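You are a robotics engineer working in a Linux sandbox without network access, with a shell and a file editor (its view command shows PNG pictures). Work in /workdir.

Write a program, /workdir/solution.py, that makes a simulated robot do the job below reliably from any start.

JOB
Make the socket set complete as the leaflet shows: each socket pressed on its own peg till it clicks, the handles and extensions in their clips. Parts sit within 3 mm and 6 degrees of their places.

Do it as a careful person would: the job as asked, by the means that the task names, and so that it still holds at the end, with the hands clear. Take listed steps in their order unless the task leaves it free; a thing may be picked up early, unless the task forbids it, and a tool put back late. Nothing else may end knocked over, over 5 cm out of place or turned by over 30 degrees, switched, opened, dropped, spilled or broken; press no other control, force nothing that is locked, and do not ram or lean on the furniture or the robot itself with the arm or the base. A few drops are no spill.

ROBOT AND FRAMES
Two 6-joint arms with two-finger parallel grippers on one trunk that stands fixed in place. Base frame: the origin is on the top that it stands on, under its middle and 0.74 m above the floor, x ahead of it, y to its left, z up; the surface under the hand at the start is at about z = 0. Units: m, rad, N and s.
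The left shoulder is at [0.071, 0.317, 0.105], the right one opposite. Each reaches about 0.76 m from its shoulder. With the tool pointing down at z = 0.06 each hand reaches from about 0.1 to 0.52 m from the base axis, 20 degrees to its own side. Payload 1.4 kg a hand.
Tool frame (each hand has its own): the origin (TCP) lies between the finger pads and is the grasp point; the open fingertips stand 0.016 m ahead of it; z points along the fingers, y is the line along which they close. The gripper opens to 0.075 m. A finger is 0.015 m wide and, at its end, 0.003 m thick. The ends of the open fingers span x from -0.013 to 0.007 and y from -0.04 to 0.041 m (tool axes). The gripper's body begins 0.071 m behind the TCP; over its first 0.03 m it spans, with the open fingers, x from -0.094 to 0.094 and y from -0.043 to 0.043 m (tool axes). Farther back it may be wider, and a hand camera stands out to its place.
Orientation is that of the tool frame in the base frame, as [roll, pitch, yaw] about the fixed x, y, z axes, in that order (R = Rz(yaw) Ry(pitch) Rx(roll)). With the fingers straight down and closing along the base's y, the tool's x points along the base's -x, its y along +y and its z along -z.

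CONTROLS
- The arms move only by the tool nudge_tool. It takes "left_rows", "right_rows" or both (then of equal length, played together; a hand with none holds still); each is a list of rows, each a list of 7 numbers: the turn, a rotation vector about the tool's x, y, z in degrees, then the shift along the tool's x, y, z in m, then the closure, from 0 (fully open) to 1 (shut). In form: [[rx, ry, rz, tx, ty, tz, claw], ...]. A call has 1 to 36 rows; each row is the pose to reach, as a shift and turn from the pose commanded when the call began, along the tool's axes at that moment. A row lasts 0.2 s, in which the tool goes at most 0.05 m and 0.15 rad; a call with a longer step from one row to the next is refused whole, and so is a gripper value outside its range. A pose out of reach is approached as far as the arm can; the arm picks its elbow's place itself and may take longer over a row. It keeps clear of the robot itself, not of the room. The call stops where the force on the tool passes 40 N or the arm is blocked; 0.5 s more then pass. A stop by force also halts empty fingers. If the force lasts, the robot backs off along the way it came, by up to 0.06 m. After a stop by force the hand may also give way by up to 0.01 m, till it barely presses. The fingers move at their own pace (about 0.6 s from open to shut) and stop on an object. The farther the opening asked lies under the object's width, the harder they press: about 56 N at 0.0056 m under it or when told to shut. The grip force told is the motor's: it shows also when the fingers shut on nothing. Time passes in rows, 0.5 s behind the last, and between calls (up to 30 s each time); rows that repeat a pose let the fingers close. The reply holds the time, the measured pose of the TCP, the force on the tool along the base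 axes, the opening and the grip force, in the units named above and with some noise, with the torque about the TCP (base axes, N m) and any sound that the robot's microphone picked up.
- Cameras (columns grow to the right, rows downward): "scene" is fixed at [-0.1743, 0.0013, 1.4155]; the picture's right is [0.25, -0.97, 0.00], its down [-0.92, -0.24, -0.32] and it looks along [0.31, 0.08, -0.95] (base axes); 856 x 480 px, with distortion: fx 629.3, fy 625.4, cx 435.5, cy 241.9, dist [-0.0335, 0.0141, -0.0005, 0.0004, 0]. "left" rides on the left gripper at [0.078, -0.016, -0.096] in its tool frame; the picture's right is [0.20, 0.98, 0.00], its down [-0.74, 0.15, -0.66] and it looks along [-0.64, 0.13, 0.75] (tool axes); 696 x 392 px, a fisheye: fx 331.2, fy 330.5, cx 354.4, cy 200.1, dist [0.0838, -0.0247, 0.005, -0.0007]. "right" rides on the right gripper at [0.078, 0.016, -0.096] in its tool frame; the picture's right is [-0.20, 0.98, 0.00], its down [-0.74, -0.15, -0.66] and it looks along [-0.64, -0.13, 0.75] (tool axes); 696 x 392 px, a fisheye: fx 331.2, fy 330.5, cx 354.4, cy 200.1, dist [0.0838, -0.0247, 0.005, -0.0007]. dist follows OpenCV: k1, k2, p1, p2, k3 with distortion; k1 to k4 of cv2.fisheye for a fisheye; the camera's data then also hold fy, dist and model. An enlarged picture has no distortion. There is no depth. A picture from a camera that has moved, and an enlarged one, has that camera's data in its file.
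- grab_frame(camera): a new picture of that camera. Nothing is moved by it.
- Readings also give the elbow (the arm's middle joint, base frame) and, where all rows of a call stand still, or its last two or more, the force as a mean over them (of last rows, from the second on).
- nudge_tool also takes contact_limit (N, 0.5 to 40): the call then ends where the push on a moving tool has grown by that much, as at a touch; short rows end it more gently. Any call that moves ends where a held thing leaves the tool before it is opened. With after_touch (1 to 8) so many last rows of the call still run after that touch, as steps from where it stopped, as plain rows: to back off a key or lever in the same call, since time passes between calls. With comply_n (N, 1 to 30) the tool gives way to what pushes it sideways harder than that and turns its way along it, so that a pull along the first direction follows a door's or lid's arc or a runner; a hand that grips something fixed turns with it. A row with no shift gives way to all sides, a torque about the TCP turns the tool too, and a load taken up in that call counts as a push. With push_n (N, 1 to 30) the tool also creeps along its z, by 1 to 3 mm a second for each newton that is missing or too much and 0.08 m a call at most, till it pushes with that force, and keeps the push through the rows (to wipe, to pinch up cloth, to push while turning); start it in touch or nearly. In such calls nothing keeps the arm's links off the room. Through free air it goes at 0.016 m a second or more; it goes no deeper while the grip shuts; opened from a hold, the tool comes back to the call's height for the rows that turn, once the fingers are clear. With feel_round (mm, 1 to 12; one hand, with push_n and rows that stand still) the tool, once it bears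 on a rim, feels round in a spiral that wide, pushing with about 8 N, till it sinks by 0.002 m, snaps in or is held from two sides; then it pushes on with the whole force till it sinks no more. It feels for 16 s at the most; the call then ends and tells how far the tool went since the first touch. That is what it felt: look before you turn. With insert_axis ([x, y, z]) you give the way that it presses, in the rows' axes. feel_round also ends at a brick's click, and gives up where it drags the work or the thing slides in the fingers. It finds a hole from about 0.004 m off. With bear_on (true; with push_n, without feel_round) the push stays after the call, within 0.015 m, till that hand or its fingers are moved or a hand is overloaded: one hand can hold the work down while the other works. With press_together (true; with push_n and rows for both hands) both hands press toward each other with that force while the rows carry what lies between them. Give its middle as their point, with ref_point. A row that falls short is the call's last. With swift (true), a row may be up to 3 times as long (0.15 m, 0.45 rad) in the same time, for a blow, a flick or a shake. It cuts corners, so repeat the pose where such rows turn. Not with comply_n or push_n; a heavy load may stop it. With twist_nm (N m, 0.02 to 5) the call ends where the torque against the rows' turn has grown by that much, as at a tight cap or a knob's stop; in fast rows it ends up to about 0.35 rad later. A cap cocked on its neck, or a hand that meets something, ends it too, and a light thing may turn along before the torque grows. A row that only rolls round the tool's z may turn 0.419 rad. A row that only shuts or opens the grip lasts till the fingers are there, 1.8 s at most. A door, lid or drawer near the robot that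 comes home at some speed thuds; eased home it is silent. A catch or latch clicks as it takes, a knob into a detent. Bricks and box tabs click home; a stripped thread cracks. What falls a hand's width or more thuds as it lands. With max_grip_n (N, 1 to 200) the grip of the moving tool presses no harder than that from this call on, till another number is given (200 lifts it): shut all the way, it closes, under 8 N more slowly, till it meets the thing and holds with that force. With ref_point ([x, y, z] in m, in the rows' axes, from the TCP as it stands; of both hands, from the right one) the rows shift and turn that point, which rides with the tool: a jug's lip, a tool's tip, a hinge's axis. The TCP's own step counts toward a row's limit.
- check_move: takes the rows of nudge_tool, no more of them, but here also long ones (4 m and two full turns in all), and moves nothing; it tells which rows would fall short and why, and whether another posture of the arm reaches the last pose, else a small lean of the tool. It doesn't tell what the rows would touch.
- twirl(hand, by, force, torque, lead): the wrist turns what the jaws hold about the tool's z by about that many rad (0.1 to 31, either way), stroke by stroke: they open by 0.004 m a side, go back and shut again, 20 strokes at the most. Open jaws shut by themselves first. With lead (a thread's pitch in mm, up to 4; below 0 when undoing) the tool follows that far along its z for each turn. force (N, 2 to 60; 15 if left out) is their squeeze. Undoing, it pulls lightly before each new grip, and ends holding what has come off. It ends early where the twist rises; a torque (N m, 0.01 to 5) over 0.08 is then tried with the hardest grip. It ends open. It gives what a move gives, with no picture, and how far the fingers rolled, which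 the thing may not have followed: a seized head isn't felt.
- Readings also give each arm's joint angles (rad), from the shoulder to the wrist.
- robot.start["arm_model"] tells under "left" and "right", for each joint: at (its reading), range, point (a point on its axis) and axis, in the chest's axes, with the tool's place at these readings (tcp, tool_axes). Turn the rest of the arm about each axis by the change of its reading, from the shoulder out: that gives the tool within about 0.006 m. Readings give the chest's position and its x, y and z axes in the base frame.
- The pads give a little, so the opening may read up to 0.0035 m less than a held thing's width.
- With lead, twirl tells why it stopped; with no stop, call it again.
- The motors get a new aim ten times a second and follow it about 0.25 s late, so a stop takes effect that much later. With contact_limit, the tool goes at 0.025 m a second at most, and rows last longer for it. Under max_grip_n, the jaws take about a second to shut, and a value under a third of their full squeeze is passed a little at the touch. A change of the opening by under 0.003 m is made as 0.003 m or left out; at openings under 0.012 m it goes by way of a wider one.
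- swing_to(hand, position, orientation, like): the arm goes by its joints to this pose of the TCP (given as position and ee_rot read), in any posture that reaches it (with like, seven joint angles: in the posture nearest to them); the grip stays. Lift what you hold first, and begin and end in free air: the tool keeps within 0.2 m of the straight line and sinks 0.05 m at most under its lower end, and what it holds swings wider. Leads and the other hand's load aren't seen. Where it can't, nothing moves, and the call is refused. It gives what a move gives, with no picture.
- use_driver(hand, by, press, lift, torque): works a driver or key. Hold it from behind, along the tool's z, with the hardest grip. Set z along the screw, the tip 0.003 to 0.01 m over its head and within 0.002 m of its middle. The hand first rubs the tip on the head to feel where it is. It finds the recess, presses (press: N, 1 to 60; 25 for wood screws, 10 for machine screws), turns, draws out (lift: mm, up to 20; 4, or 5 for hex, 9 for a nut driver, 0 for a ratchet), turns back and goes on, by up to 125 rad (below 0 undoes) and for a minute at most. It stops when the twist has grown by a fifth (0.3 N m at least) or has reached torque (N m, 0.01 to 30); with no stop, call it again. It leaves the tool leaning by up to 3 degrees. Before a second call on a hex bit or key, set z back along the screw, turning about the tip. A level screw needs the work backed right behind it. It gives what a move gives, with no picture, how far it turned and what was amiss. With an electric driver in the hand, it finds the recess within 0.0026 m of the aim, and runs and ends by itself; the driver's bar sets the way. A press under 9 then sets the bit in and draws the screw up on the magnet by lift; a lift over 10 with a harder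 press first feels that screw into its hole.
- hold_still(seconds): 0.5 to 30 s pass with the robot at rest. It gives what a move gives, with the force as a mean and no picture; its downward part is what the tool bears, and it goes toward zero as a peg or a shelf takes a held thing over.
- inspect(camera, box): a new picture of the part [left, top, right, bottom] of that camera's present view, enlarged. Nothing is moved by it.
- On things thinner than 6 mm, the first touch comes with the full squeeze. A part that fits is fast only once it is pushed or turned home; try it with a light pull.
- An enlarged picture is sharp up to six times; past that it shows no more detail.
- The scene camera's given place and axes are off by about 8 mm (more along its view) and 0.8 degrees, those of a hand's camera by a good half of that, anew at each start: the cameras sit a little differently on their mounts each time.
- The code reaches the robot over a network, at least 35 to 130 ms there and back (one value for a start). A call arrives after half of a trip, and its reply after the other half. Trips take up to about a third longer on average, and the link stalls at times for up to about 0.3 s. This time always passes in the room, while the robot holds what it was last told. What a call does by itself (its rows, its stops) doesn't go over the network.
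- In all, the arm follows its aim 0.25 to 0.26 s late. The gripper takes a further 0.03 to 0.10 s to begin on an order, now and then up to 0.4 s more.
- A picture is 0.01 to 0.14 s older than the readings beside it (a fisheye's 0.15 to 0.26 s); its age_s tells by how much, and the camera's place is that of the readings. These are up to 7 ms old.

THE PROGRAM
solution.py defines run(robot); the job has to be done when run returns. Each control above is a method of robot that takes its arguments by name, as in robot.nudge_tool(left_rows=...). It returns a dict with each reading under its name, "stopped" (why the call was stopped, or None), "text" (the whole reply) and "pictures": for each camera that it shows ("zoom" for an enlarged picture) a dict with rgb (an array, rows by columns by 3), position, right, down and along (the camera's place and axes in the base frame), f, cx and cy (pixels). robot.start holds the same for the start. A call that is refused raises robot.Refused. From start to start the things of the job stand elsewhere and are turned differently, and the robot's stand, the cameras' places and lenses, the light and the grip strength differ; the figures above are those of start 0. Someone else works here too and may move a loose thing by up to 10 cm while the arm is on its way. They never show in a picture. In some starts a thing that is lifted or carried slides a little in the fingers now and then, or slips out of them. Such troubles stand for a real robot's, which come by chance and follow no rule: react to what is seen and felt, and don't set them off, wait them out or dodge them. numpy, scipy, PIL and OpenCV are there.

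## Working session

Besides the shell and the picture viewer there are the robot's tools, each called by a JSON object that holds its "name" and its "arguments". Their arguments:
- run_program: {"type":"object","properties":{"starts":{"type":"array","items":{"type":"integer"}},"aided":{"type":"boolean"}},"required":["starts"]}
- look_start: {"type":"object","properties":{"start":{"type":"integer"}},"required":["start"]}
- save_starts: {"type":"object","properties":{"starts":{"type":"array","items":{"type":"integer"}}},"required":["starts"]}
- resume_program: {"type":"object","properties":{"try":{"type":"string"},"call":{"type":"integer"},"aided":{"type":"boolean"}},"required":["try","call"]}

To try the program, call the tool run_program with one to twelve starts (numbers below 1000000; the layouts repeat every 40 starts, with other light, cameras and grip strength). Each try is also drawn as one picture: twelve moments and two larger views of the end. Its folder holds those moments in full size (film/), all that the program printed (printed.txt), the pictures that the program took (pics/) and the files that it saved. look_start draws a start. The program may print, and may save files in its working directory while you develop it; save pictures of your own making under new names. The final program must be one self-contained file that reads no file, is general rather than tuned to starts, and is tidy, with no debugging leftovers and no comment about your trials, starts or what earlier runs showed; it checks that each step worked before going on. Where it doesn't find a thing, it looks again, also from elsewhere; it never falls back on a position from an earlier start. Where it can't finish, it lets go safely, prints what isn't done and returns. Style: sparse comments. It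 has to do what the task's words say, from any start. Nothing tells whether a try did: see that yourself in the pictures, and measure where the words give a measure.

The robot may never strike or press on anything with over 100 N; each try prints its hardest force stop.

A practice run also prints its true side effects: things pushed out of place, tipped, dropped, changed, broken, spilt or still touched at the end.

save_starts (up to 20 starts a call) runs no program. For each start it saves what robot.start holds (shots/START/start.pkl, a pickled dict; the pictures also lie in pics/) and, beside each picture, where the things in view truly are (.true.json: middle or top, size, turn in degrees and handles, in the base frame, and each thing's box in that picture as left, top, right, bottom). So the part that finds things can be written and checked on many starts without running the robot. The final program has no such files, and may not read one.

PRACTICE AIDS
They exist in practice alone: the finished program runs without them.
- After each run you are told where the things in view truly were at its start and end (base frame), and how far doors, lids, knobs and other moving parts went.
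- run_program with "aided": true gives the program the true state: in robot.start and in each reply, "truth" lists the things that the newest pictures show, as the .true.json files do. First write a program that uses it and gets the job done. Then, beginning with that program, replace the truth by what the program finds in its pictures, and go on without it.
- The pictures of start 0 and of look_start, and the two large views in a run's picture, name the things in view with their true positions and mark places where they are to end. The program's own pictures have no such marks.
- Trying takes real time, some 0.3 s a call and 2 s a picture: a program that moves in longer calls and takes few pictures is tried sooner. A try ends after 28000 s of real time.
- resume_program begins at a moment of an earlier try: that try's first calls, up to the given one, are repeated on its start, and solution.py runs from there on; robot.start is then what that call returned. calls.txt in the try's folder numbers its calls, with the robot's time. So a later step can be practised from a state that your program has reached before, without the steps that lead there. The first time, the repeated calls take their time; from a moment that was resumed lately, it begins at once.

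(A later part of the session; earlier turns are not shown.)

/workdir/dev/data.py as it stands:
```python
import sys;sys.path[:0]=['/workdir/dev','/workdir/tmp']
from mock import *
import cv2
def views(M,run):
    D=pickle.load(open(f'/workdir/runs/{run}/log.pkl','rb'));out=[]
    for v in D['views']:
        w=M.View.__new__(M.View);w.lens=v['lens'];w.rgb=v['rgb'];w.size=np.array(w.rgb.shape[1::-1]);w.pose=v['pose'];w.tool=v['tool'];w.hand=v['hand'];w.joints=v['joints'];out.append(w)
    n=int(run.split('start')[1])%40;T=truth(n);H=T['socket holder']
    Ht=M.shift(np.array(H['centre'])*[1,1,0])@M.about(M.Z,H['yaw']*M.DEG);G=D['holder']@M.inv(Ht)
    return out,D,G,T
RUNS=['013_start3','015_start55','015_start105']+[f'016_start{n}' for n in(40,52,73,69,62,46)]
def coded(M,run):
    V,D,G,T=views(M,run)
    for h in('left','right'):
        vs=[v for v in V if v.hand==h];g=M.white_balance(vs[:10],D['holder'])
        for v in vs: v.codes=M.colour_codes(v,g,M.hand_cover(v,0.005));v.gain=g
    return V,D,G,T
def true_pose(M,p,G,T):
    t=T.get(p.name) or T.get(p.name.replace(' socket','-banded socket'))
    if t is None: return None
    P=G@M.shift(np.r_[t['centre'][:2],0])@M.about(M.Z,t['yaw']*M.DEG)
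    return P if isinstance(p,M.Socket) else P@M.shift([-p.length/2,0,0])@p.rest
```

```bash
cd /workdir && cat src/e_arm.py dev/dbg.py dev/x1.py dev/x3.py dev/drops.py ev.sh sh.sh
```

```text
# ---------------------------------------------------------------- an arm

FULL_OPENING = 75 * MM


class Arm:
    """Moves one arm in true poses, making up for its friction and for the errors of its readings."""
    FRICTION = np.array([9, 15, 16, 12, 12, 13]) * 1e-3
    STIFFNESS = np.array([80, 80, 80, 10, 10, 10])
    PLAY = np.array([3.2, 1.4, 1.1, 2.6, 3.6, 6.2]) * 1e-3
    # Spread of the errors: twist of the base, joint offsets, twist of the camera's mount.
    SPREAD = np.array([25, 25, 8, 20, 20, 25, 5, 20, 20, 70, 30, 60, 2, 2, 7, 6, 6, 6]) * 1e-3
    REPEATABILITY = np.array([0.5, 0.5, 0.5, 2.7, 2.7, 2.7]) * 1e-3

    def __init__(self, robot, hand):
        self.robot, self.hand, self.reply = robot, hand, robot.start
        self.side = 1 if hand == 'left' else -1
        model = robot.start['arm_model'][hand]
        self.read_base = shift(np.add([*model['point'][0][:2], model['point'][1][2]], robot.start['chest position']))
        self.read_mount = inv(self.read_pose()) @ camera_pose(robot.start['pictures'][hand])
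        self.lens = View(robot.start['pictures'][hand])
        self.gain = np.ones(3, np.float32)
        self.errors = np.zeros(len(self.SPREAD))
        self.sightings = []
        self.refused = []
        self.aim, self.aim_known = self.joints, False
        self.edges = np.array([-self.FRICTION, self.FRICTION])
        self.opening = FULL_OPENING
        self.held = None
        self.hold = None
        self.width = 0.0
        self.clicked = False

    def reading(self, name):
        return self.reply[f'{self.hand}_{name}']

    def read_pose(self):
        T = shift(self.reading('position'))
        T[:3, :3] = Rotation.from_euler('xyz', self.reading('ee_rot')).as_matrix()
        return T

    @property
    def joints(self):
        return inverse(inv(self.read_base) @ self.read_pose())

    @property
    def base(self):
        return self.read_base @ untwist(self.errors[:6])

    @property
    def mount(self):
        return self.read_mount @ untwist(self.errors[12:])

    @property
    def pose(self):
        return self.pose_for(self.with_play(self.joints))

    @property
    def parking(self):
        return inverse(downward([0.16, 0, 0.05], 0, 0.06)) - self.errors[6:12]

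    def with_play(self, q):
        return q + self.PLAY * np.tanh((q - self.aim) / 0.003)

    def pose_for(self, q):
        return self.base @ forward(q + self.errors[6:12])

    def joints_for(self, T):
        return inverse(inv(self.base) @ T) - self.errors[6:12]

    def reaches(self, T, room=0.05):
        q = self.joints_for(T)
        return np.minimum(joint_room(q), joint_room(q + self.errors[6:12])) > room

    # -- seeing

    def look(self, box=None):
        if box is None:
            view = View(self.robot.grab_frame(camera=self.hand)['pictures'][self.hand])
        else:
            view = View(self.robot.inspect(camera=self.hand, box=[int(b) for b in box])['pictures']['zoom'])
        view.joints = self.with_play(inverse(inv(self.read_base) @ view.read_pose @ inv(self.read_mount)))
        view.arm, view.opening = self, self.reading('gripper_width')
        return self.place_view(view)

    def place_view(self, view):
        view.tool = self.pose_for(view.joints)
        view.pose = view.tool @ self.mount
        view.gain = self.gain
        view.codes = view.backdrop = np.where(hand_cover(view), np.int32(-1), colour_codes(view.smooth(0.6)))
        return view

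    def calibrate(self, q, camera, information):
        """Adds a measured camera pose and fits the arm's errors to all of them."""
        covariance = inv(information + np.eye(6)) + np.diag(self.REPEATABILITY ** 2)
        self.sightings.append((q, camera, np.linalg.cholesky(inv(covariance)).T))
        joints, cameras, weights = map(np.array, zip(*self.sightings))

        def misses(e):
            tools = self.read_base @ untwist(e[:6]) @ forward(joints + e[6:12])
            miss = twist(inv(tools) @ cameras @ inv(self.read_mount @ untwist(e[12:])))
            return np.r_[(weights @ miss[..., None]).ravel(), e / self.SPREAD]

        self.errors = least_squares(misses, self.errors, loss='huber', f_scale=2.5, x_scale=self.SPREAD).x

    # -- moving

    def command(self, control, **arguments):
        try:
            self.reply = getattr(self.robot, control)(**arguments)
        except self.robot.Refused as refusal:
            raise Trouble(f'the {self.hand} arm refused a move: {refusal}') from None
        self.clicked |= any('snap' in line or 'click' in line for line in self.reply['text'].splitlines() if 'heard' in line)
        if self.held and self.reading('gripper_width') < self.width - 4 * MM or 'left the tool' in (self.reply['stopped'] or ''):
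            self.aim, self.aim_known = self.joints, False
            part, self.held = self.held, None
            if part:
                part.pose = self.pose @ self.hold
                part.lose()
            raise Trouble(f'something slipped out of the {self.hand} hand')

    def resync(self, rise=0.0):
        """Commands an absolute pose, for when the commanded pose is not known."""
        T = shift(Z * rise) @ self.read_pose()
        self.command('swing_to', hand=self.hand, position=T[:3, 3].tolist(), like=self.reading('joint angles'),
                     orientation=Rotation.from_matrix(T[:3, :3]).as_euler('xyz').tolist())
        self.aim, self.aim_known = inverse(inv(self.read_base) @ T), not self.reply['stopped']

    def send(self, aims, opening=None):
        """Plays joint aims as rows, split so that no row and no call is too long."""
        self.opening = self.opening if opening is None else opening
        rows = [self.aim]
        for aim in np.clip(aims, LOWEST + 0.002, HIGHEST - 0.002):
            step = twist(inv(forward(rows[-1])) @ forward(aim))
            count = int(max(norm(step[:3]) / 0.04, norm(step[3:]) / 0.125)) + 1
            rows.extend(np.linspace(rows[-1], aim, count + 1)[1:])
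        for first in range(1, len(rows), 36):
            chunk = np.array(rows[first:first + 36])
            moves = twist(inv(forward(self.aim)) @ forward(chunk))
            table = np.c_[moves[:, 3:] / DEG, moves[:, :3], np.full(len(chunk), 1 - self.opening / FULL_OPENING)]
            self.command('nudge_tool', **{f'{self.hand}_rows': table.tolist()})
            self.aim = chunk[-1]
            guarded = "robot's body" in self.reply['text']
            if guarded:
                self.refused.append(chunk[abs(chunk - self.joints).max(1).argmin()])
            if guarded or self.reply['stopped'] or abs(self.joints - self.aim).max() > 0.25:
                self.aim, self.aim_known = self.joints, False
                raise Trouble(f'the {self.hand} arm stopped: {self.reply["stopped"] or "short of its aim"}')

    def yielding(self, q, point, force):
        """How far the joints give way to a force on a point of the tool."""
        frames = joint_frames(q)
        point = at(frames[-1], point)
        torques = [(frame[..., :3, :3] @ axis * np.cross(point - frame[..., :3, 3], force)).sum(-1) for frame, axis in zip(frames, AXES)]
        return np.stack(torques, -1) / self.STIFFNESS

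    def sag(self, q):
        if self.held is None:
            return np.zeros(6)
        return self.yielding(q, at(self.hold, Z * self.held.balance), -Z * self.held.weight)

    def follow(self, path, opening=None, learn=True):
        """Leads each joint by its friction and its load, so that the arm itself passes through the path."""
        aims, rest, lead = [], self.with_play(self.joints), np.zeros(6)
        ahead = self.aim - rest + self.sag(rest)
        for q in path:
            moving = abs(q - rest) > 0.002
            lead = np.where(moving, np.sign(q - rest), lead)
            rest = np.where(moving, q, rest)
            ahead = np.where(lead, np.where(lead > 0, self.edges[1], self.edges[0]) + lead * self.PLAY, ahead)
            aims.append(rest + ahead - self.sag(q))
        self.send(aims + aims[-1:], opening)
        if learn:
            lag = np.clip(rest + lead * self.PLAY - self.joints, -0.02, 0.02)
            self.edges += 0.5 * lag * np.array([lead < 0, lead > 0])

    def line(self, goal, step=0.015, learn=True):
        """Moves the tool along a straight line."""
        start = self.pose
        move = twist(inv(start) @ goal)
        count = int(max(norm(move[:3]) / step, norm(move[3:]) / 0.08)) + 1
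        parts = np.r_[np.arange(1, count), count - 0.3, count] / count
        path = self.joints_for(start @ untwist(np.outer(parts, move)))
        if joint_room(path[-1]) < 0:
            raise Trouble(f'a pose is out of reach for the {self.hand} arm')
        self.follow(path, learn=learn)

    def settle(self, goal, point, tolerance, tries=5):
        """Repeats the move until a point of the tool is near enough to where the goal has it."""
        for _ in range(tries):
            self.line(goal)
            miss = at(self.pose, point) - at(goal, point)
            note('     in', miss / MM)
            if norm(miss * [1, 1, 0.6]) < tolerance:
                break

    def swing(self, waypoints, opening=None):
        """Moves joint by joint through the waypoints."""
        path = [self.joints]
        for q in waypoints:
            span = max(abs(q - path[-1]).max() / 0.08, norm((forward(q) - forward(path[-1]))[:3, 3]) / 0.03)
            count = int(span) + 1
            path.extend(path[-1] + np.outer(np.r_[np.arange(1, count), count - 0.3, count] / count, q - path[-1]))
        self.follow(path[1:], opening)

    def push(self, point, force):
        """Presses on with a point of the tool from where it stands, by aiming past it."""
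        q = self.joints_for(shift(unit(force) * 3 * MM) @ self.pose)
        way = q - self.with_play(self.joints)
        lead = np.where(way > 0, self.edges[1], self.edges[0]) * (abs(way) > 0.002)
        try:
            self.send([q + lead - self.sag(q) + self.yielding(q, point, force)] * 2)
        except Trouble:
            if self.held is None or not self.clicked:
                raise

    def relax(self):
        """Stops pressing on whatever the tool touches, so that the hand stays still when it opens."""
        self.send([self.joints + self.edges.mean(0)] * 2)

    def set_opening(self, opening):
        self.send([self.aim] * 3, opening)


import pickle,time,traceback,os,re
LOG=[];SHOW=False;NOTES=open('notes.txt','w');CALLS=[0]
def note(*a,show=False):
    s=' '.join(x if isinstance(x,str) else str(np.round(np.asarray(x,float),2 if np.ndim(x)==0 else 1).tolist()) for x in a)
    NOTES.write(f'{CALLS[0]} {s}\n');NOTES.flush()
    if show: print(s)
class Counted:
    def __init__(s,r): s._r=r
    def __getattr__(s,k):
        v=getattr(s._r,k)
        if k in('start','Refused'): return v
        def f(**kw):
            CALLS[0]+=1
            if CALLS[0]>1500: raise SystemError('call cap')
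            r=v(**kw)
            t=r['text'];heard=[l for l in t.split('\n') if not re.match('(left_|right_|time|chest|truth|\\s*$)',l) and 'stops so far' not in l and 'joints allow' not in l]
            if 'truth' in r: TRUTH[:]=r['truth']
            if heard and k not in('grab_frame','inspect'): note('    TEXT',k,' | '.join(heard)[:600])
            return r
        return f
_look=Arm.look
def _l(self,box=None):
    v=_look(self,box);flush()
    LOG.append(dict(call=CALLS[0],hand=self.hand,png=cv2.imencode('.png',v.rgb)[1],lens=v.lens,pose=v.pose,tool=v.tool,joints=v.joints,gain=v.gain,opening=v.opening,
        truth=list(TRUTH),held=self.held and self.held.name,hold=self.hold,zoom=box is not None,holder=JOB[0].world.holder if JOB else None,parts={p.name:(p.pose,p.seated) for p in JOB[0].world.parts} if JOB else None))
    return v
Arm.look=_l
JOB=[];TRUTH=[];MOVES=[]
_send=Arm.send
def _s(self,aims,opening=None):
    a0,q0=self.aim.copy(),self.joints
    try: _send(self,aims,opening)
    finally: MOVES.append(dict(call=CALLS[0],hand=self.hand,a0=a0,q0=q0,a=self.aim.copy(),q=self.joints,F=self.reading('ft_force'),M=self.reading('ft_torque'),held=self.held and self.held.name,hold=self.hold,base=self.read_base,edges=self.edges.copy(),sag=self.sag(self.joints)))
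Arm.send=_s
def checkpoint(job,name):
    r=job.robot;job.robot=None
    st=dict(arms=[{k:v for k,v in a.__dict__.items() if k not in('robot','reply','lens','held')}|dict(lens=dict(a.lens.__dict__,rgb=None),held=a.held and a.held.name) for a in job.arms],
        world={k:v for k,v in job.world.__dict__.items() if k not in('arms','parts')},parts={p.name:(p.pose,p.seated) for p in job.world.parts},calls=CALLS[0])
    job.robot=r;pickle.dump(st,open(f'ck_{CALLS[0]}.pkl','wb'));note('CHECKPOINT',name,str(CALLS[0]))
def restore(robot,path):
    st=pickle.load(open(path,'rb'));job=Job.__new__(Job);job.robot=robot;job.arms=[];job.rng=np.random.default_rng(1);job.views=[]
    for d in st['arms']:
        a=Arm.__new__(Arm);a.__dict__.update(d);l=View.__new__(View);l.__dict__.update(d['lens']);a.lens=l;a.clicked=False;a.aim_known=False;a.__dict__.setdefault('edges',np.array([-Arm.FRICTION,Arm.FRICTION]));a.robot=robot;a.reply=robot.start;job.arms.append(a)
    job.world=World(job.arms);job.world.__dict__.update(st['world']);CALLS[0]=st['calls']
    for p in job.world.parts:
        p.pose,p.seated=st['parts'][p.name]
        for a in job.arms:
            if a.held==p.name: a.held=p
    JOB[:]=[job];return job
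def flush():
    with open('log.pkl','ab') as f:
        while LOG: pickle.dump([LOG.pop(0)],f)
def save():
    import resource;flush();pickle.dump(MOVES,open('moves.pkl','wb'));note('RSS',resource.getrusage(0).ru_maxrss/1e3)

def true_of(part):
    return next((t for t in TRUTH if t['name'] in(part.name,part.name.replace(' socket','-banded socket'))),None)
def compare(job,part,pose):
    t=true_of(part);H=next((t for t in TRUTH if 'holder' in t['name']),None)
    if H: compare.H=shift(np.array(H['centre'])*[1,1,0])@about(Z,H['yaw']*DEG)
    c=Z*part.length/2;mine=at(inv(job.world.holder)@pose,c)-at(part.home,c)
    if t and hasattr(compare,'H'): note('   VS est',mine/MM,'true',(at(inv(compare.H),t['centre'])-at(part.home,c))/MM,'tilt',t['tilt'],'yaw',t['yaw'])
    else: note('   VS est',mine/MM)
def state(job,arm,tag):
    part=arm.held;T=inv(job.world.holder)@arm.pose@arm.hold
    note('   '+tag,(T-part.home)[:3,3]/MM,T[2,2]/DEG,T[1,2]/DEG)
def run(robot):
    t=time.time();robot=Counted(robot)
    try:
        job=Job(robot);JOB[:]=[job];w=job.world
        job.complete();job.withdraw()
        print('left:',[p.name for p in w.parts if not p.seated])
    except Exception: print(traceback.format_exc()[-420:])
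    save();print('real',round(time.time()-t),'calls',CALLS[0])
class Dropper(Job):
    def drop(self,arm):
        part=arm.held;w=self.world;rng=self.rng2;self.drops.remove(part)
        if rng.random()<.55:
            for _ in range(40):
                goal=shift(np.r_[rng.normal(0,[.04,.07]),rng.uniform(0,.05)])@arm.pose
                m=at(inv(w.holder)@goal@arm.hold,Z*part.length/2)
                if (abs(m[:2])<HOLDER_HALF).all() and arm.reaches(goal) and w.slack(arm,arm.joints_for(goal)[None],arm.width+.012)[0]>.012:
                    self.travel(arm,arm.joints_for(goal));break
        part.pose=arm.pose@arm.hold;arm.held=None;arm.set_opening(arm.width+12*MM);part.lose()
        raise Trouble('INJECTED')
    def seat_socket(self,arm): return self.drop(arm) if arm.held in self.drops else Job.seat_socket(self,arm)
    def seat_tool(self,arm): return self.drop(arm) if arm.held in self.drops else Job.seat_tool(self,arm)
def run(robot):
    t=time.time();robot=Counted(robot)
    try:
        job=Dropper(robot);JOB[:]=[job];w=job.world
        seed=int(abs(robot.start['left_position'][1])*1e4)+7;job.rng2=np.random.default_rng(seed)
        job.drops=[w.parts[job.rng2.integers(a,b)] for a,b in((0,8),(8,12),(12,16),(16,20))]
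        job.complete();job.withdraw()
        print('left:',[p.name for p in w.parts if not p.seated])
    except Exception: print(traceback.format_exc()[-420:])
    save();print('real',round(time.time()-t),'calls',CALLS[0])
import sys,re,glob;sys.path[:0]=['/workdir/dev']
from logs import *
def cases(prefix):
    out=[]
    for d in sorted(glob.glob('/workdir/runs/%s*'%prefix)):
        for l in open(d+'/notes.txt'):
            m=re.match(r'(\d+) DROP (.*) \[(.*)\]',l)
            if m: cur=dict(run=d.split('/')[-1],a=int(m[1]),name=m[2],at=np.array(eval(m[3]))/1e3)
            if 'DROPEND' in l: cur['b']=int(l.split()[0]);out.append(cur)
    return out
def case_views(M,c): return logviews(M,c['run'],calls=range(c['a']+1,c['b']+1))
def case_job(M,c,V):
    ck=min(int(f.split('_')[-1][:-4]) for f in glob.glob(f'/workdir/runs/{c["run"]}/ck_*'));job=offline(M,c['run'],ck)
    for p in job.world.parts: p.pose,p.seated=V[0].parts[p.name]
    return job
def crop(v,p,half,size=240):
    """Undistorted crop looking at p."""
    z=(p-v.eye)/np.linalg.norm(p-v.eye);x=np.cross(z,[0,0,1.]);x/=np.linalg.norm(x);y=np.cross(z,x)
    g=np.linspace(-half,half,size);P=p+g[None,:,None]*x+g[:,None,None]*y;px=v.project(P).astype(np.float32)
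    im=cv2.remap(np.clip(v.rgb*v.gain,0,255).astype(np.uint8),px[...,0],px[...,1],cv2.INTER_CUBIC)
    def proj(Q):
        d=Q-v.eye;d=d/(d@z)[...,None]*np.linalg.norm(p-v.eye);return (np.stack([d@x,d@y],-1)/half+1)*(size-1)/2
    return im,proj
#!/bin/bash
# ev.sh RUNPREFIX : the unusual events of each run
for d in /workdir/runs/$1*; do echo "== $(basename $d)"; python - $d <<'PY'
import sys,re
last='';out=[];n=0;leg=''
for l in open(sys.argv[1]+'/notes.txt'):
    l=re.sub(' +',' ',l.strip());c,_,t=l.partition(' ');s=None
    if t.startswith('LEG'):
        leg=t[4:];n=0
        if 'rest' in t and 'socket' in t: s=t
    elif t.startswith('down'):
        n+=1
        if n>1: s=f'retry{n} '+leg.split(' socket')[0]
    elif t.startswith(('TROUBLE','TOUR','NO WAY')): s=t.replace('TROUBLE ','T ').replace('the ','').replace('is no longer where it was','gone').replace('something slipped out of','slip')[:70]
    elif t.startswith('TEXT') and re.sub(r'TEXT \w+ ','',t)!='heard: snap': s=re.sub(r'TEXT \w+ ','',t)[:70]
    elif t.startswith('identify'):
        v=re.findall(r'[\d.]+',t)
        if int(c)>140 or not v or float(v[0])<5.5 or (len(v)>1 and float(v[1])>.75*float(v[0])): s='id '+t[9:].replace(' socket','')
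    elif t.startswith('check'):
        v=[float(x) for x in t.split()[1:]]
        if v[0]<.45 or abs(v[1])>2.2: s=t
    if s: out.append(c+' '+s)
print('; '.join(out)[:int(sys.argv[2]) if len(sys.argv)>2 else 1900])
PY
done
#!/bin/bash
awk -v a=$2 -v b=$3 '$1>=a && $1<=b' /workdir/runs/$1/notes.txt | grep -v " in \[\|holder 0\|CHECK" | cut -c1-${4:-130} | sed 's/\.0\b//g; s/, /,/g; s/  */ /g'
```

```bash
cd /workdir && cat src/c_vision.py src/d_parts.py
```

```text
# ---------------------------------------------------------------- pictures and edge fitting

def camera_pose(picture):
    T = shift(picture['position'])
    u, _, v = np.linalg.svd(np.array([picture['right'], picture['down'], picture['along']]).T)
    T[:3, :3] = u @ v
    return T


class View:
    """A picture together with the pose of its camera."""

    def __init__(self, picture):
        self.lens = {key: picture[key] for key in ('f', 'fy', 'cx', 'cy', 'model', 'dist') if key in picture}
        self.rgb = picture['rgb']
        self.size = np.array(self.rgb.shape[1::-1])
        self.read_pose = camera_pose(picture)
        self.pose = self.read_pose
        self.gain = np.ones(3, np.float32)

    @property
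    def eye(self):
        return self.pose[:3, 3]

    def image_of(self, local):
        x, y, z = np.moveaxis(local, -1, 0)
        k = self.lens.get('dist')
        if self.lens.get('model') == 'fisheye':
            r = np.hypot(x, y) + 1e-12
            t = np.minimum(np.arctan2(r, z), 1.5)
            gain = t * (1 + t ** 2 * (k[0] + t ** 2 * (k[1] + t ** 2 * (k[2] + t ** 2 * k[3])))) / r
            a, b = x * gain, y * gain
        else:
            a, b = x / np.maximum(z, 1e-6), y / np.maximum(z, 1e-6)
            if k is not None:
                r2 = np.minimum(a * a + b * b, 3.0)
                gain = 1 + r2 * (k[0] + r2 * (k[1] + r2 * k[4]))
                a, b = (a * gain + 2 * k[2] * a * b + k[3] * (r2 + 2 * a * a),
                        b * gain + 2 * k[3] * a * b + k[2] * (r2 + 2 * b * b))
        lens = self.lens
        return np.stack([lens['f'] * a + lens['cx'], lens.get('fy', lens['f']) * b + lens['cy']], -1)

    def project(self, points):
        return self.image_of((points - self.eye) @ self.pose[:3, :3])

    def inside(self, pixels, border=3):
        return ((pixels > border) & (pixels < self.size - 1 - border)).all(-1)

    def smooth(self, sigma):
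        return cv2.GaussianBlur(self.rgb * self.gain, (0, 0), sigma)


def sample(image, pixels):
    """Bilinear lookup for a two-dimensional array of pixel positions."""
    pixels = np.clip(pixels, -1e4, 1e4).astype(np.float32)
    return cv2.remap(image, pixels[..., 0], pixels[..., 1], cv2.INTER_LINEAR, borderMode=cv2.BORDER_REPLICATE)


def match_edges(view, image, covered, T, edges, reach):
    """Searches across each model edge for the change in colour that the edges' judge likes best."""
    points, along, outward, judge = edges
    pixels = view.project(apply(T, points))
    tangent = view.project(apply(T, points + 1e-4 * along)) - pixels
    normal = unit(tangent[:, ::-1] * [1, -1])
    normal *= np.sign((normal * (view.project(apply(T, points + 1e-4 * outward)) - pixels)).sum(1))[:, None]
    offsets = np.arange(-reach - 1, reach + 1.01, 0.5)
    strength, score = judge(sample(image, pixels[:, None] + normal[:, None] * offsets[:, None]))
    offsets = offsets[1:-1]
    k = np.argmax((score * np.exp(-0.5 * (offsets / reach) ** 2))[:, 1:-1], 1) + 1
    i = np.arange(len(k))
    before, peak, after = strength[i, k - 1], strength[i, k], strength[i, k + 1]
    found = offsets[k] + 0.5 * np.clip(0.5 * (before - after) / np.minimum(before - 2 * peak + after, -1e-6), -1, 1)
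    x, y = np.clip(pixels + 0.5, 0, view.size - 1).astype(int).T
    visible = view.inside(pixels) & ~covered[y, x]
    ok = (score[i, k] > 1) & visible
    return points[ok], (pixels + normal * found[:, None])[ok], normal[ok], int(visible.sum())


@dataclass
class Fit:
    pose: np.ndarray
    information: np.ndarray
    inliers: int
    share: float


def fit_edges(view, edges_at, start, frame, spread, reaches, covered, blur=0.8):
    """Fits a rigid pose to the picture. The prior's spread is a twist in the given frame."""
    image = view.smooth(blur)
    local, v = inv(frame) @ start, np.zeros(6)
    nudges = np.vstack([np.zeros(6), 1e-5 * np.eye(6)])
    for reach in reaches:
        T = frame @ untwist(v) @ local
        points, targets, normals, tried = match_edges(view, image, covered, T, edges_at(T), reach)
        for _ in range(5):
            misses = ((targets - view.project(apply(frame @ untwist(v + nudges) @ local, points))) * normals).sum(-1)
            J = (misses[0] - misses[1:]).T / 1e-5
            weight = 0.25 / (1 + (misses[0] / (0.25 * reach)) ** 2) / max(1, reach / 4) ** 2
            information = J.T @ (J * weight[:, None])
            v += np.linalg.solve(information + np.diag(spread ** -2), J.T @ (weight * misses[0]) - v / spread ** 2)
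    inliers = int((abs(misses[0]) < 0.5 * reaches[-1]).sum())
    return Fit(frame @ untwist(v) @ local, information, inliers, inliers / max(tried, 1))


# ---------------------------------------------------------------- the holder

PRINTED_BARS = [(-170.4, -72.5, -38, 25, 'red'), (-72.5, 24, -38, 14.6, 'steel'), (78.9, 168.9, -38, 14.6, 'steel'),
                (-168.2, -8.2, -84, 14.6, 'steel'), (7.7, 88.3, -84, 25, 'yellow'), (88.3, 167.9, -84, 14.6, 'steel')]
PRINTED_DISC = (41.8, -38, 18.2)


def holder_edges(parts, eye):
    """Edges of the holder's rim and of the rings and outlines printed on it, for an eye in the holder's frame."""
    pieces = []

    def add(points, outward, inner, outer='plate', height=PLATE):
        outward = np.broadcast_to(np.pad(np.atleast_2d(outward), ((0, 0), (0, 1))), (len(points), 3))
        step = np.subtract(COLOURS[outer], COLOURS[inner])
        pieces.append((np.c_[points * MM, np.full(len(points), height)], np.cross(Z, outward), outward,
                       np.tile(step, (len(points), 1))))

    def compass(angles):
        return np.c_[np.cos(angles), np.sin(angles)]

    for part in parts:
        if isinstance(part, Socket):
            radius = max(part.top_radius / MM, 11) + 0.7
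            n = compass(np.linspace(0, 2 * np.pi, int(2.5 * radius), endpoint=False))
            for side in (-1, 1):
                add(part.home[:2, 3] / MM + n * (radius + 1.5 * side), n * side, part.colour)
    for u0, u1, v, width, colour in PRINTED_BARS:
        u = np.arange(u0 + 2, u1 - 1, 3.0)
        for side in (-1, 1):
            add(grid(u, [v + side * width / 2]), [0, side], colour)
        if colour != 'steel':
            add(grid([u1], v + np.arange(-6, 7, 2.0)), [1, 0], colour, 'steel')
    n = compass(np.r_[0:151:8, 210:360:8] * DEG)
    add(PRINTED_DISC[:2] + n * PRINTED_DISC[2], n, 'steel')
    for n in np.array([[1, 0], [-1, 0], [0, 1], [0, -1]]):
        half, span = abs(n) @ HOLDER_HALF, abs(n[::-1]) @ HOLDER_HALF - 0.008
        line = np.outer(np.arange(-span, span, 0.004), n[::-1])
        add((line + n * half) / MM, n, 'rim', 'table', 0 if eye[:2] @ n > half else RIM_TOP)
        half -= RIM_WIDTH
        add((line + n * half) / MM, -n, 'rim', 'plate', RIM_TOP if eye[:2] @ n > half else PLATE)
    *geometry, steps = [np.concatenate(column) for column in zip(*pieces)]

    def judge(profile):
        change = profile[:, 2:] - profile[:, :-2]
        aligned = (change * unit(steps)[:, None]).sum(2)
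        likely = np.clip((aligned / (norm(change, axis=2) + 1e-6) - 0.7) / 0.2, 0, 1)
        return aligned, aligned * likely / np.maximum(3, 0.08 * norm(steps, axis=1))[:, None]

    return *geometry, judge


def holder_print(parts, u, v):
    image = np.tile(np.float32(COLOURS['plate']), u.shape + (1,))
    for part in parts:
        if isinstance(part, Socket):
            r = np.hypot(u - part.home[0, 3], v - part.home[1, 3])
            ring = abs(r - max(part.top_radius, 11 * MM) - 0.7 * MM) < 1.5 * MM
            image[ring | (r < PEG_RADIUS)] = COLOURS[part.colour]
    u, v = u / MM, v / MM
    for u0, u1, middle, width, colour in PRINTED_BARS:
        image[(u > u0) & (u < u1) & (abs(v - middle) < width / 2)] = COLOURS[colour]
    image[np.hypot(u - PRINTED_DISC[0], v - PRINTED_DISC[1]) < PRINTED_DISC[2]] = COLOURS['steel']
    image[(abs(u) > 182) | (abs(v) > 109)] = COLOURS['rim']
    return image


def contrast(image):
    detail = cv2.GaussianBlur(image, (0, 0), 1.2) - cv2.GaussianBlur(image, (0, 0), 4.8)
    detail = detail @ np.float32([[0.5, 0.8, 0.5], [0.5, -0.8, 0.5], [0.5, 0, -1]])
    return detail / (norm(detail, axis=2, keepdims=True) + 15)


def search_holder(view, parts, guess, span, yaw_span):
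    """Best match of the holder's print near a guessed pose."""
    cell = 2 * MM
    half = np.round(HOLDER_HALF / cell).astype(int)
    margin = int(span / cell)
    fine = np.meshgrid(*[(np.arange(-2 * h, 2 * h) + 0.5) * cell / 2 for h in half])
    pattern = contrast(cv2.resize(holder_print(parts, *fine), None, fx=0.5, fy=0.5, interpolation=cv2.INTER_AREA))
    u, v = np.meshgrid(*[(np.arange(-h - margin, h + margin) + 0.5) * cell for h in half])
    plane = np.stack([u, v, 0 * u + PLATE], -1)
    image = view.smooth(1.0)
    best = (-np.inf, guess)
    for yaw in np.arange(-yaw_span, yaw_span + 0.01, 2.5 * DEG):
        T = guess @ about(Z, yaw)
        pixels = view.project(apply(T, plane))
        seen = contrast(sample(image, pixels)) * view.inside(pixels)[..., None]
        _, score, _, place = cv2.minMaxLoc(cv2.matchTemplate(seen, pattern, cv2.TM_CCORR))
        if score > best[0]:
            best = (score, T @ shift(np.r_[(np.array(place) - margin) * cell, 0]))
    return best[1]


def search_leaflet(views, holder):
    """Pose of the leaflet's lower edge, where pale paper meets the reddish table."""
    maps = []
    for view in views:
        image = view.smooth(1.0)
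        reddish = np.clip(((image[..., 0] - image[..., 2]) / (image.sum(2) + 20) - 0.04) / 0.06, 0, 1)
        maps.append((np.clip((image.min(2) - 60) / 50, 0, 1) * (1 - reddish), reddish))
    half = LEAFLET_SIZE[0] / 2
    across, upward = np.linspace(-half, half, 20), np.linspace(0.01, 0.12, 8)

    def outline(grow):
        sides = apply(about(X, LEAFLET_LEAN), grid([-half - grow, half + grow], upward, [0]))
        return np.vstack([grid(across, [-grow], [0]), sides]) + Z * 4 * MM

    best = holder @ shift(Y * (HOLDER_HALF[1] + 0.06))
    for step, count in ((0.016, 8), (0.006, 3), (0.002, 3)):
        k = np.arange(-count, count + 1)
        moves = grid(k * step, k * step * 0.6, [0], [0], [0], k * step * 3)
        poses = best @ untwist(moves)
        inner, outer = apply(poses, outline(-0.7 * step)), apply(poses, outline(0.7 * step))
        score = 0
        for view, (paper, table) in zip(views, maps):
            a, b = view.project(inner), view.project(outer)
            score += (sample(paper, a) * sample(table, b) * (view.inside(a) & view.inside(b))).sum(1)
        best = poses[score.argmax()]
    return best


def white_balance(views, holder):
    """Gains that give the holder's pale bars their known colour."""
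    bars = np.vstack([grid(np.arange(u0 + 4, u1 - 3, 4.0) * MM, [v * MM], [PLATE])
                      for u0, u1, v, _, colour in PRINTED_BARS if colour == 'steel'])
    seen = []
    for view in views:
        pixels = view.project(apply(holder, bars))
        seen.extend(sample(view.smooth(0.8), pixels[None])[0][view.inside(pixels)])
    seen = np.array(seen)
    brightness = seen.sum(1)
    return np.float32([170, 173, 175] / np.median(seen[brightness > 0.8 * np.percentile(brightness, 85)], 0))


# ---------------------------------------------------------------- recognising parts

@cache
def likeness(colour, sheen=0):
    """How well each coded pixel value suits a surface; the last entry is for pixels that the hand covers."""
    cube = grid(*[np.arange(2, 256, 4)] * 3).astype(np.float32)
    shades = [*SHADES[colour], np.add(SHADES[colour][-1], sheen)]
    shades = np.linspace(shades[:-1], shades[1:], 10).reshape(-1, 3)
    miss = np.min([norm(cube - shade, axis=1) / (9 + 0.075 * norm(shade)) for shade in shades], 0)
    return np.append(1 / (1 + miss ** 4), np.nan).astype(np.float32)


def colour_codes(image):
    return np.clip(image / 4, 0, 63).astype(np.int32) @ np.int32([64 * 64, 64, 1])


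def likeness_at(view, colour, points, behind=False):
    """Likeness of the pixels that show the points. Behind a part, only those count that show no other known thing."""
    x, y = np.moveaxis(np.clip(view.project(points) + 0.5, 0, view.size - 1).astype(int), -1, 0)
    return likeness(colour)[(view.backdrop if behind else view.codes)[y, x]]


def on_side(angles, radius, heights):
    a, z = grid(np.multiply(angles, DEG), heights).T
    return np.c_[radius * np.cos(a), radius * np.sin(a), z]


def features(part):
    """Patches as (colour, points in it, points around it, is an end face), with x towards the eye."""
    found, upright = [], isinstance(part, Socket)
    for k, (z0, z1, r, colour) in enumerate(part.sections):
        if colour is None or z1 - z0 < 9 * MM or (upright and colour == 'steel'):
            continue
        heights = np.linspace(z0 + 3 * MM, z1 - 3 * MM, int((z1 - z0) / 0.016) + 2)
        ends = [z for j, z in ((k - 1, z0 - 4 * MM), (k + 1, z1 + 4 * MM))
                if not 0 <= j < len(part.sections) or part.sections[j][3] not in (colour, None)]
        around = np.vstack([on_side([-90, 90], r + 3.5 * MM, heights), on_side([-30, 0, 30], r, ends)])
        found.append((colour, on_side(np.linspace(-1, 1, 4) * (32 if colour == 'steel' else 50), r, heights), around, False))
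    if upright:
        r, z = part.top_radius, [part.length]
        found.append(('metal', on_side(range(0, 360, 36), 0.9 * r - 0.8 * MM, z),
                      on_side(range(80, 281, 40), r + 3 * MM, z), True))
    return found


def nearness(view, points):
    return np.clip((0.46 - norm(view.eye - points, axis=-1)) / 0.25, 0, 1)


def agreement(part, poses, views, strict=True):
    """How well the views show the part at each pose, from 0 to 1. If strict, a patch out of sight counts against it."""
    patches = features(part)
    middles = at(poses, Z * part.length / 2)
    sums, weights = np.zeros((2, len(patches), len(poses)))
    for view in views:
        weight = nearness(view, middles) * view.inside(view.project(middles), -40)
        k = np.flatnonzero(weight)
        if not len(k):
            continue
        sight = unit(view.eye - middles[k])
        along = (sight * poses[k, :3, 2]).sum(1)
        facing = ((sight + Z)[:, None] @ poses[k, :3, :3])[:, 0]
        frames = poses[k] @ about(Z, np.arctan2(facing[:, 1], facing[:, 0]))
        for j, (colour, within, around, end) in enumerate(patches):
            a, b = likeness_at(view, colour, apply(frames, within)), likeness_at(view, colour, apply(frames, around), behind=end)
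            seen = np.isfinite(a).mean(1)
            w = weight[k] * seen ** 2 * np.clip(2 * (abs(along) if end else np.sqrt(1 - along ** 2)) - 0.3, 0, 1)
            sums[j, k] += w * (np.nansum(a, 1) / (seen * len(within) + 1e-6) - np.nansum(b, 1) / (np.isfinite(b).sum(1) + 1e-6))
            weights[j, k] += w
    shares = np.ones_like(weights) if strict else np.minimum(weights, 0.5) ** 2 + 1e-9
    return np.exp(np.average(np.log(np.maximum(sums / (weights + 0.15), 0.02)), 0, shares))


def presence(colour, centres, radius, views):
    """How much the views show the colour at the near side of upright cylinders."""
    sums, weights = np.zeros((2, len(centres)))
    for view in views:
        weight = nearness(view, centres)
        k = np.flatnonzero(weight)
        value = likeness_at(view, colour, centres[k] + radius * unit((view.eye - centres[k]) * [1, 1, 0]))
        sums[k] += weight[k] * np.nan_to_num(value)
        weights[k] += weight[k] * np.isfinite(value)
    return sums / (weights + 0.3)


def locate(part, views, spots):
    """The likeliest pose in which the part rests on the spots in its ordinary way, as (score, pose)."""
    z0, z1, radius, colour = part.key
    count = 60 if isinstance(part, Tool) else 1
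    key = at(part.rest, Z * (z0 + z1) / 2)
    spun = about(Z, np.arange(count) * 2 * np.pi / count) @ shift(-key * [1, 1, 0]) @ part.rest
    centres = spots + Z * key[2]
    value = presence(colour, centres, radius * (count == 1), views)
    likely = np.argsort(-value)[:max(1, (value > 0.25).sum())]
    around = centres[likely, None] + on_side(range(0, 360, 60), radius + 0.015, [0])
    value = value[likely] - presence(colour, around.reshape(-1, 3), 0, views).reshape(-1, 6).mean(1)
    likely = likely[np.argsort(-value)[:min(30000 // count, 1500)]]
    poses = (shift(spots[likely])[:, None] @ spun).reshape(-1, 4, 4)
    scores = agreement(part, poses, views)
    middles = at(poses, Z * part.length / 2)
    found = []
    for _ in range(2):
        best = scores.argmax()
        found.append(polish(part, poses[best], views))
        scores[(norm(middles - middles[best], axis=1) < 0.022) & (poses[:, :3, 2] @ poses[best, :3, 2] > 0)] = 0
    return max(found, key=lambda item: item[0])


def polish(part, pose, views, strict=True):
    """Slides and turns the part on its surface to where it agrees best, as (score, pose)."""
    for step in (2.5 * MM, 1.2 * MM, 0.6 * MM):
        k = np.arange(-2, 3) * step
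        moves = grid(k, k, [0], [0], [0], k[::2] / part.length if isinstance(part, Tool) else [0])
        pivot = shift(at(pose, Z * part.length / 2))
        poses = pivot @ untwist(moves) @ inv(pivot) @ pose
        scores = agreement(part, poses, views, strict)
        pose = poses[scores.argmax()]
    return scores.max(), pose


def slide_along(part, pose, view):
    """Slides a lying tool along its axis to where its borders show, as (score, pose)."""
    eye = at(inv(pose), view.eye)
    facing = np.arctan2(eye[1], eye[0] + 0.5 * norm(eye[:2])) / DEG
    moves = np.arange(-14, 14, 0.25) * MM
    poses = pose @ shift(np.outer(moves, Z))
    score, total = 0 * moves, 0.1
    for way, corners in part.borders:
        z, r = max(corners, key=lambda c: way * (c[0] - eye[2]) / (norm(eye[:2]) - c[1]))
        within, beyond = (likeness_at(view, part.key[3], apply(poses, on_side(
            facing + np.linspace(-20, 20, 5), r, z + side * way * np.arange(0.25, 5, 0.25) * MM))) for side in (-1, 1))
        seen = np.isfinite(within + beyond)
        weight = seen[abs(moves) < 5 * MM].mean() ** 2 * unit(eye - Z * z)[0] ** 4
        score += weight * np.nansum(within - beyond, 1) / np.maximum(seen.sum(1), 0.4 * seen.shape[1])
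        total += weight
    return score.max() / total, poses[score.argmax()]


def shaft_slope(part, home, view):
    """The angle by which a tool's shaft rises from its clips, found as the one along which its shading runs most evenly."""
    z0, z1, radius, _ = part.sections[1]
    eye = at(inv(home), view.eye)
    around = np.arctan2(eye[1], eye[0]) + np.arcsin(np.linspace(-0.95, 0.6, 24) * np.sign(eye[1]))
    points = on_side(around / DEG, radius, np.linspace(z0 + 7 * MM, z1 - 5 * MM, 40))
    slopes = np.arange(-12, 12.1, 0.25) * DEG
    pivots = shift(np.outer(np.where(slopes > 0, *part.clips), Z))
    pixels = view.project(apply(home @ pivots @ about(Y, slopes) @ inv(pivots), points))
    shading = np.diff(sample(view.smooth(0.6).mean(2), pixels).reshape(len(slopes), 24, 40), axis=1)
    return slopes[(abs(shading.mean(2)).sum(1) / (abs(shading).mean(2).sum(1) + 1e-6)).argmax()]


def part_edges(part, pose, view):
    """The part's outlines and colour borders as the view shows them, each with the colour just inside it."""
    eye = at(inv(pose), view.eye)
    facing, across = np.arctan2(eye[1], eye[0]) / DEG, np.hypot(eye[0], eye[1])
    pieces = []

    def add(points, along, outward, colour):
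        pieces.append((points, *np.broadcast_arrays(along, outward, points)[:2], np.full(len(points), colour, object)))

    for k, (z0, z1, r, colour) in enumerate(part.sections):
        limb = np.arccos(min(r / across, 1)) / DEG
        plain = colour in ('steel', None) or (colour == 'black' and part.key[3] != 'black')
        arc = facing + np.linspace(-0.85, 0.85, 25) * limb
        if not plain or z1 - z0 > 9 * MM:
            sides = on_side([facing - limb, facing + limb], r, np.linspace(z0 + 2 * MM, z1 - 2 * MM, int((z1 - z0) / 0.002)))
            add(sides, Z, sides * [1, 1, 0], None if plain else colour)
        for z, way in ((z0, -1), (z1, 1)):
            if not plain or (k, way) == (0, -1):
                ring = on_side(arc, r - 0.7 * MM * (z == 0), [z])
                add(ring, np.cross(Z, ring), way * Z, None if plain else colour)
    if eye[2] > part.length and isinstance(part, Socket):
        ring = on_side(facing + np.linspace(105, 255, 30), part.top_radius - 0.9 * MM, [part.length])
        add(ring, np.cross(Z, ring), ring * [1, 1, 0], None if part.deep else 'steel')
    points, *rest = [np.concatenate(column) for column in zip(*pieces)]
    rays = points[:, None] + unit(eye - points)[:, None] * np.geomspace(2 * MM, 0.06, 14)[:, None]
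    hidden = np.any([(rays[..., 2] > z0) & (rays[..., 2] < z1) & (norm(rays[..., :2], axis=2) < r - 0.5 * MM)
                     for z0, z1, r, _ in part.sections], (0, 2))
    *geometry, colours = [column[~hidden] for column in (points, *rest)]

    def judge(profile):
        strength = norm(profile[:, 2:] - profile[:, :-2], axis=2)
        codes = np.pad(colour_codes(profile), ((0, 0), (4, 4)), 'edge')
        likely = np.full(strength.shape, 0.6)
        for colour in set(colours) - {None}:
            like = likeness(colour)[codes[colours == colour]]
            likely[colours == colour] = like[:, :-10] * (1 - 0.8 * like[:, 10:])
        return strength, strength * likely / 2

    return *geometry, judge


def fit_part(part, view, start, frame, spread):
    per_mm = view.lens['f'] * MM / norm(view.eye - frame[:3, 3])
    return fit_edges(view, lambda T: part_edges(part, T, view), start, frame, np.array(spread),
                     np.round(np.array([4, 2.5, 1.2, 0.6, 0.5]) * per_mm + 1), view.codes < 0, blur=0.6 + 0.08 * per_mm)
```

```bash
cd /workdir && cat tmp/sk2.py tmp/mkcases.py dev/smoke.py dev/logs.py; ls runs | tail -20; df -h /workdir | tail -1
```

```text
from sys import path,argv;path[:0]=['/workdir/dev']
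from drops import *;import os
M=load('\ndef note(*a): pass');from _all import *
def get(f):
    c=pickle.load(open(f,'rb'));V=[]
    for d in c['V']:
        v=View.__new__(View);v.__dict__.update(d);v.rgb=cv2.imdecode(d['png'],1);v.codes=v.backdrop=np.where(hand_cover(v),-1,colour_codes(v.smooth(.6)));V.append(v)
    job=case_job(M,c,V);w=job.world
    for p in w.parts: p.seated&=p.pose is not None
    return c,V,job,next(p for p in w.parts if p.name==c['name'])
if __name__=='__main__':
  F=sorted(glob.glob('/workdir/tmp/cases/*.pkl'));F=[f for f in F if re.search(argv[1],f.split('/')[-1]+' '+pickle.load(open(f,'rb'))['name'])];k,n=(int(argv[2]),2) if len(argv)>2 else (0,1)
  for f in F[k::n]:
    c,V,job,part=get(f);w=job.world;spots=w.spots(c['at'],.12);rng=np.random.default_rng(1)
    s,pose=seek(w,part,V,spots,rng);m=at(pose,Z*part.length/2);e=''
    if c['true']:
        e=f"e{norm(m-c['true'][0])/MM:.0f} "+(f"t{np.degrees(np.arccos(pose[2,2]))-c['true'][1]:.0f}" if isinstance(part,Socket) else f"y{(np.degrees(np.arctan2(pose[1,2],pose[0,2]))-c['true'][2]+180)%360-180:.0f}")
    neg=''
    if os.environ.get('NEG'):
        part.pose=pose;other=next(p for p in make_parts() if p.name==('short extension','grey socket','black socket')[len(V)%3]);neg=f' n{seek(w,other,V,spots,rng)[0]*100:.0f}'
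    print(f.split('/')[-1][:-4],part.name.replace(' socket','')[:9],f'{s*100:.0f}',e+neg,end='; ',flush=True)
"""Collects the finds of runs as small cases: views, world, truth."""
from sys import path,argv;path[:0]=['/workdir/dev']
from drops import *;import os,json
M=load('\ndef note(*a): pass');from _all import *
os.makedirs('/workdir/tmp/cases',exist_ok=True)
def dump(tag,run,name,V,centre,extra={}):
    tr=next((t for t in V[-1].truth if t['name'] in(name,name.replace(' socket','-banded socket'))),None);H=next((t for v in V[::-1] for t in v.truth if 'holder' in t['name']),None);true=None
    if tr and H:
        A=V[0].holder@inv(shift(np.array(H['centre'])*[1,1,0])@about(Z,H['yaw']*DEG));true=(at(A,tr['centre']),tr['tilt'],tr['yaw'])
    for v in V:
        for k in('rgb','codes','backdrop','truth'): del v.__dict__[k]
    V[0].parts.update(extra);pickle.dump(dict(run=run,name=name,V=[v.__dict__ for v in V],at=centre,true=true),open(f'/workdir/tmp/cases/{tag}.pkl','wb'))
if argv[1]=='041':
    C=cases('041');found=pickle.load(open('/workdir/tmp/found_041.pkl','rb'))
    for i,c in enumerate(C):
        V=case_views(M,c);ex={C[j]['name']:(found[j][1],False) for j in range(i) if C[j]['run']==c['run'] and j!=28 and V[0].parts[C[j]['name']][0] is None}
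        dump(f'a{i:02d}',c['run'],c['name'],V,c['at'],ex)
else:
  for d in sorted(glob.glob(f'/workdir/runs/{argv[1]}*')):
    if not os.path.exists(d+'/log.pkl'): continue
    run=d.split('/')[-1];L=[re.sub(' +',' ',l.strip()) for l in open(d+'/notes.txt')];start=0;seeks=[]
    for l in L+['9999 LEG']:
        c,_,t=l.partition(' ');c=int(c)
        if t.startswith('seek'): seeks.append((c,t[5:t.index(' [')],eval('['+t.split('] [')[1]+']')))
        elif t.startswith(('LEG','TROUBLE','CHECKPOINT','check','width','NO WAY')):
            if seeks:
                s=seeks[min(1,len(seeks)-1)];s=s if s[0]-seeks[0][0]<16 else seeks[0]
                V=[v for v in logviews(M,run,calls=range(start,s[0]+1)) if not v.zoom and not v.held and v.parts[s[1]][0] is None]
                if V: dump(f'{run[1:3]}_{run[-2:]}_{s[0]:04d}',run,s[1],V,np.array(seeks[0][2])*MM)
            seeks=[];start=c
"""Runs the logic on a kinematic mock, with made-up vision and random faults."""
import sys,collections;sys.path[:0]=['/workdir/dev']
from data import *
M=load('\nNOTES=[]\ndef note(*a): NOTES.append(a)\ndef compare(*a): pass\ndef state(*a): pass\ndef checkpoint(*a): pass');from _all import *
n=int(sys.argv[1]);fault=float(sys.argv[2]);rng=np.random.default_rng(n);r=Robot(M,n);job=Job(r);w=job.world;t=time.time()
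TRUE={p.name:true_pose(M,p,np.eye(4),r.truth) for p in w.parts}
for i,(k,v) in enumerate(TRUE.items()):
    if v is None: TRUE[k]=shift([.1+.012*i,r.holder()[1,3]+.56*(-1)**i,0])
keep=sys.argv[3].split(',') if len(sys.argv)>3 else None
M.search_holder=lambda *a:r.holder();M.search_leaflet=lambda v,H:H@shift(Y*.16);M.white_balance=lambda *a:np.ones(3,np.float32)
M.fit_edges=lambda view,e,start,*a,**k:Fit(start,np.eye(6)*1e6,500,.8 if rng.random()>fault else .2)
Arm.calibrate=lambda s,q,c,i:s.sightings.append((q,c,i))
def loc(part,views,spots,*a,**k): return (.8,TRUE[part.name])
def sk(world,part,views,spots,g):
    T=shift(part.last_seen*[1,1,0]) if part.last_seen is not None else shift(TRUE[part.name][:3,3]*[1,1,0])
    if rng.random()<fault: return .1,T
    if rng.random()<.6: return .5,TRUE[part.name]
    return .5,T@about(Z,rng.uniform(0,6))@shift(Z*.014)@part.stances[rng.integers(len(part.stances))]
M.seek=sk;M.refine=lambda w,p,poses,*a,**k:poses[0];M.evidence=lambda *a:(np.array([.5]),np.array([1.]));M.shaft_slope=lambda *a:0 if rng.random()>fault else .1
M.locate=loc;M.polish=lambda part,pose,*a,**k:(.8 if rng.random()>fault else .1,pose);M.slide_along=lambda p,pose,v:(.5,pose)
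M.agreement=lambda part,poses,*a,**k:.8-abs(np.arange(len(poses))-len(poses)//2)*.01
pick=Job.pick
def _p(s,part,leg):
    r.grip[leg.arm.hand]=0;r.want=leg.grasp.width-.001;pick(s,part,leg)
Job.pick=_p;nud=r.nudge_tool
def _n(**k):
    h='left' if 'left_rows' in k else 'right';a=job.arms[h=='right'];c=k[h+'_rows'][-1][6]
    if c==1 and not a.held and r.width[h]>.01: r.grip[h]=r.want
    if c<1: r.grip[h]=0
    o=nud(**k);a.reply=o
    if a.held and isinstance(a.held,Socket) and norm(at(a.pose,a.hold[:3,3])-w.home(a.held)[:3,3])<.06 and (a.pose@a.hold)[2,3]<PLATE-.002 and rng.random()>fault: o['text']='heard: snap'
    if rng.random()<fault/8 and w.leaflet is not None and all(p.pose is not None for p in w.parts): o['stopped']='force';r.cmd={h:r.T(h) for h in r.cmd}
    if a.held and rng.random()<fault/10: r.grip[h]=0;o[h+'_gripper_width']=0;r.cmd={h:r.T(h) for h in r.cmd}
    return o
r.nudge_tool=_n
if keep:
    sv=Job.survey
    def _s(s):
        sv(s)
        for p in w.parts:
            if not any(p.name.startswith(k) for k in keep): p.pose,p.seated=w.home(p),True
    Job.survey=_s
M.Job=lambda robot:job
if hasattr(M,'run'): M.run(r)
else: job.complete();job.withdraw()
print('left',[p.name for p in w.parts if not p.seated],'calls',r.calls,round(time.time()-t),'s',collections.Counter(' '.join(str(x)[:38] for x in a[:2]) for a in M.NOTES if a[0] in('TROUBLE','TOUR','NO WAY')))
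import sys;sys.path[:0]=['/workdir/dev']
from data import *
def readlog(run):
    f=open(f'/workdir/runs/{run}/log.pkl','rb')
    while True:
        try: yield from pickle.load(f)
        except (EOFError,pickle.UnpicklingError): return
def logviews(M,run,first=0,calls=None):
    out=[]
    for d in readlog(run):
        if d['call']<first or (calls and d['call'] not in calls): continue
        v=M.View.__new__(M.View);v.__dict__.update(d);v.rgb=cv2.imdecode(d['png'],1);v.size=np.array(v.rgb.shape[1::-1])
        v.codes=v.backdrop=np.where(M.hand_cover(v),-1,M.colour_codes(v.smooth(0.6)));out.append(v)
    return out
def part(M,name): return next(p for p in M.make_parts() if p.name==name)
def sheet(ims,cols,w,h=None):
    h=h or w;o=[]
    for im in ims:
        s=min(w/im.shape[1],h/im.shape[0]);im=cv2.resize(im,None,fx=s,fy=s,interpolation=cv2.INTER_AREA if s<1 else cv2.INTER_CUBIC)[:h,:w];o.append(np.pad(im,((0,h-im.shape[0]),(0,w-im.shape[1]),(0,0))))
    o+=[o[0]*0]*(-len(o)%cols);cv2.imwrite('/workdir/tmp/a.png',np.vstack([np.hstack(o[i:i+cols]) for i in range(0,len(o),cols)])[...,::-1])
def dots(im,px,col,r=1):
    for p in px: cv2.circle(im,(int(p[0]*16),int(p[1]*16)),int(r*16),col,-1,cv2.LINE_AA,4)
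def offline(M,run,ck):
    st=pickle.load(open(f'/workdir/runs/{run}/ck_{ck}.pkl','rb'));job=M.Job(Robot(M,int(run.split('start')[1])%40))
    for a,d in zip(job.arms,st['arms']):
        l=a.lens;a.__dict__.update(d);a.lens=l;a.held=None
    job.world.__dict__.update(st['world'])
    for p in job.world.parts: p.pose,p.seated=st['parts'][p.name][:2]
    return job
041_start92
041_start95
042_start43
042_start50
042_start58
042_start61
042_start67
042_start76
043_start44
043_start46
043_start50
043_start52
043_start55
043_start58
044_start44
044_start50
044_start52
044_start55
044_start58
044_start61
/dev/vda        252G   11G   71G  14% /
```

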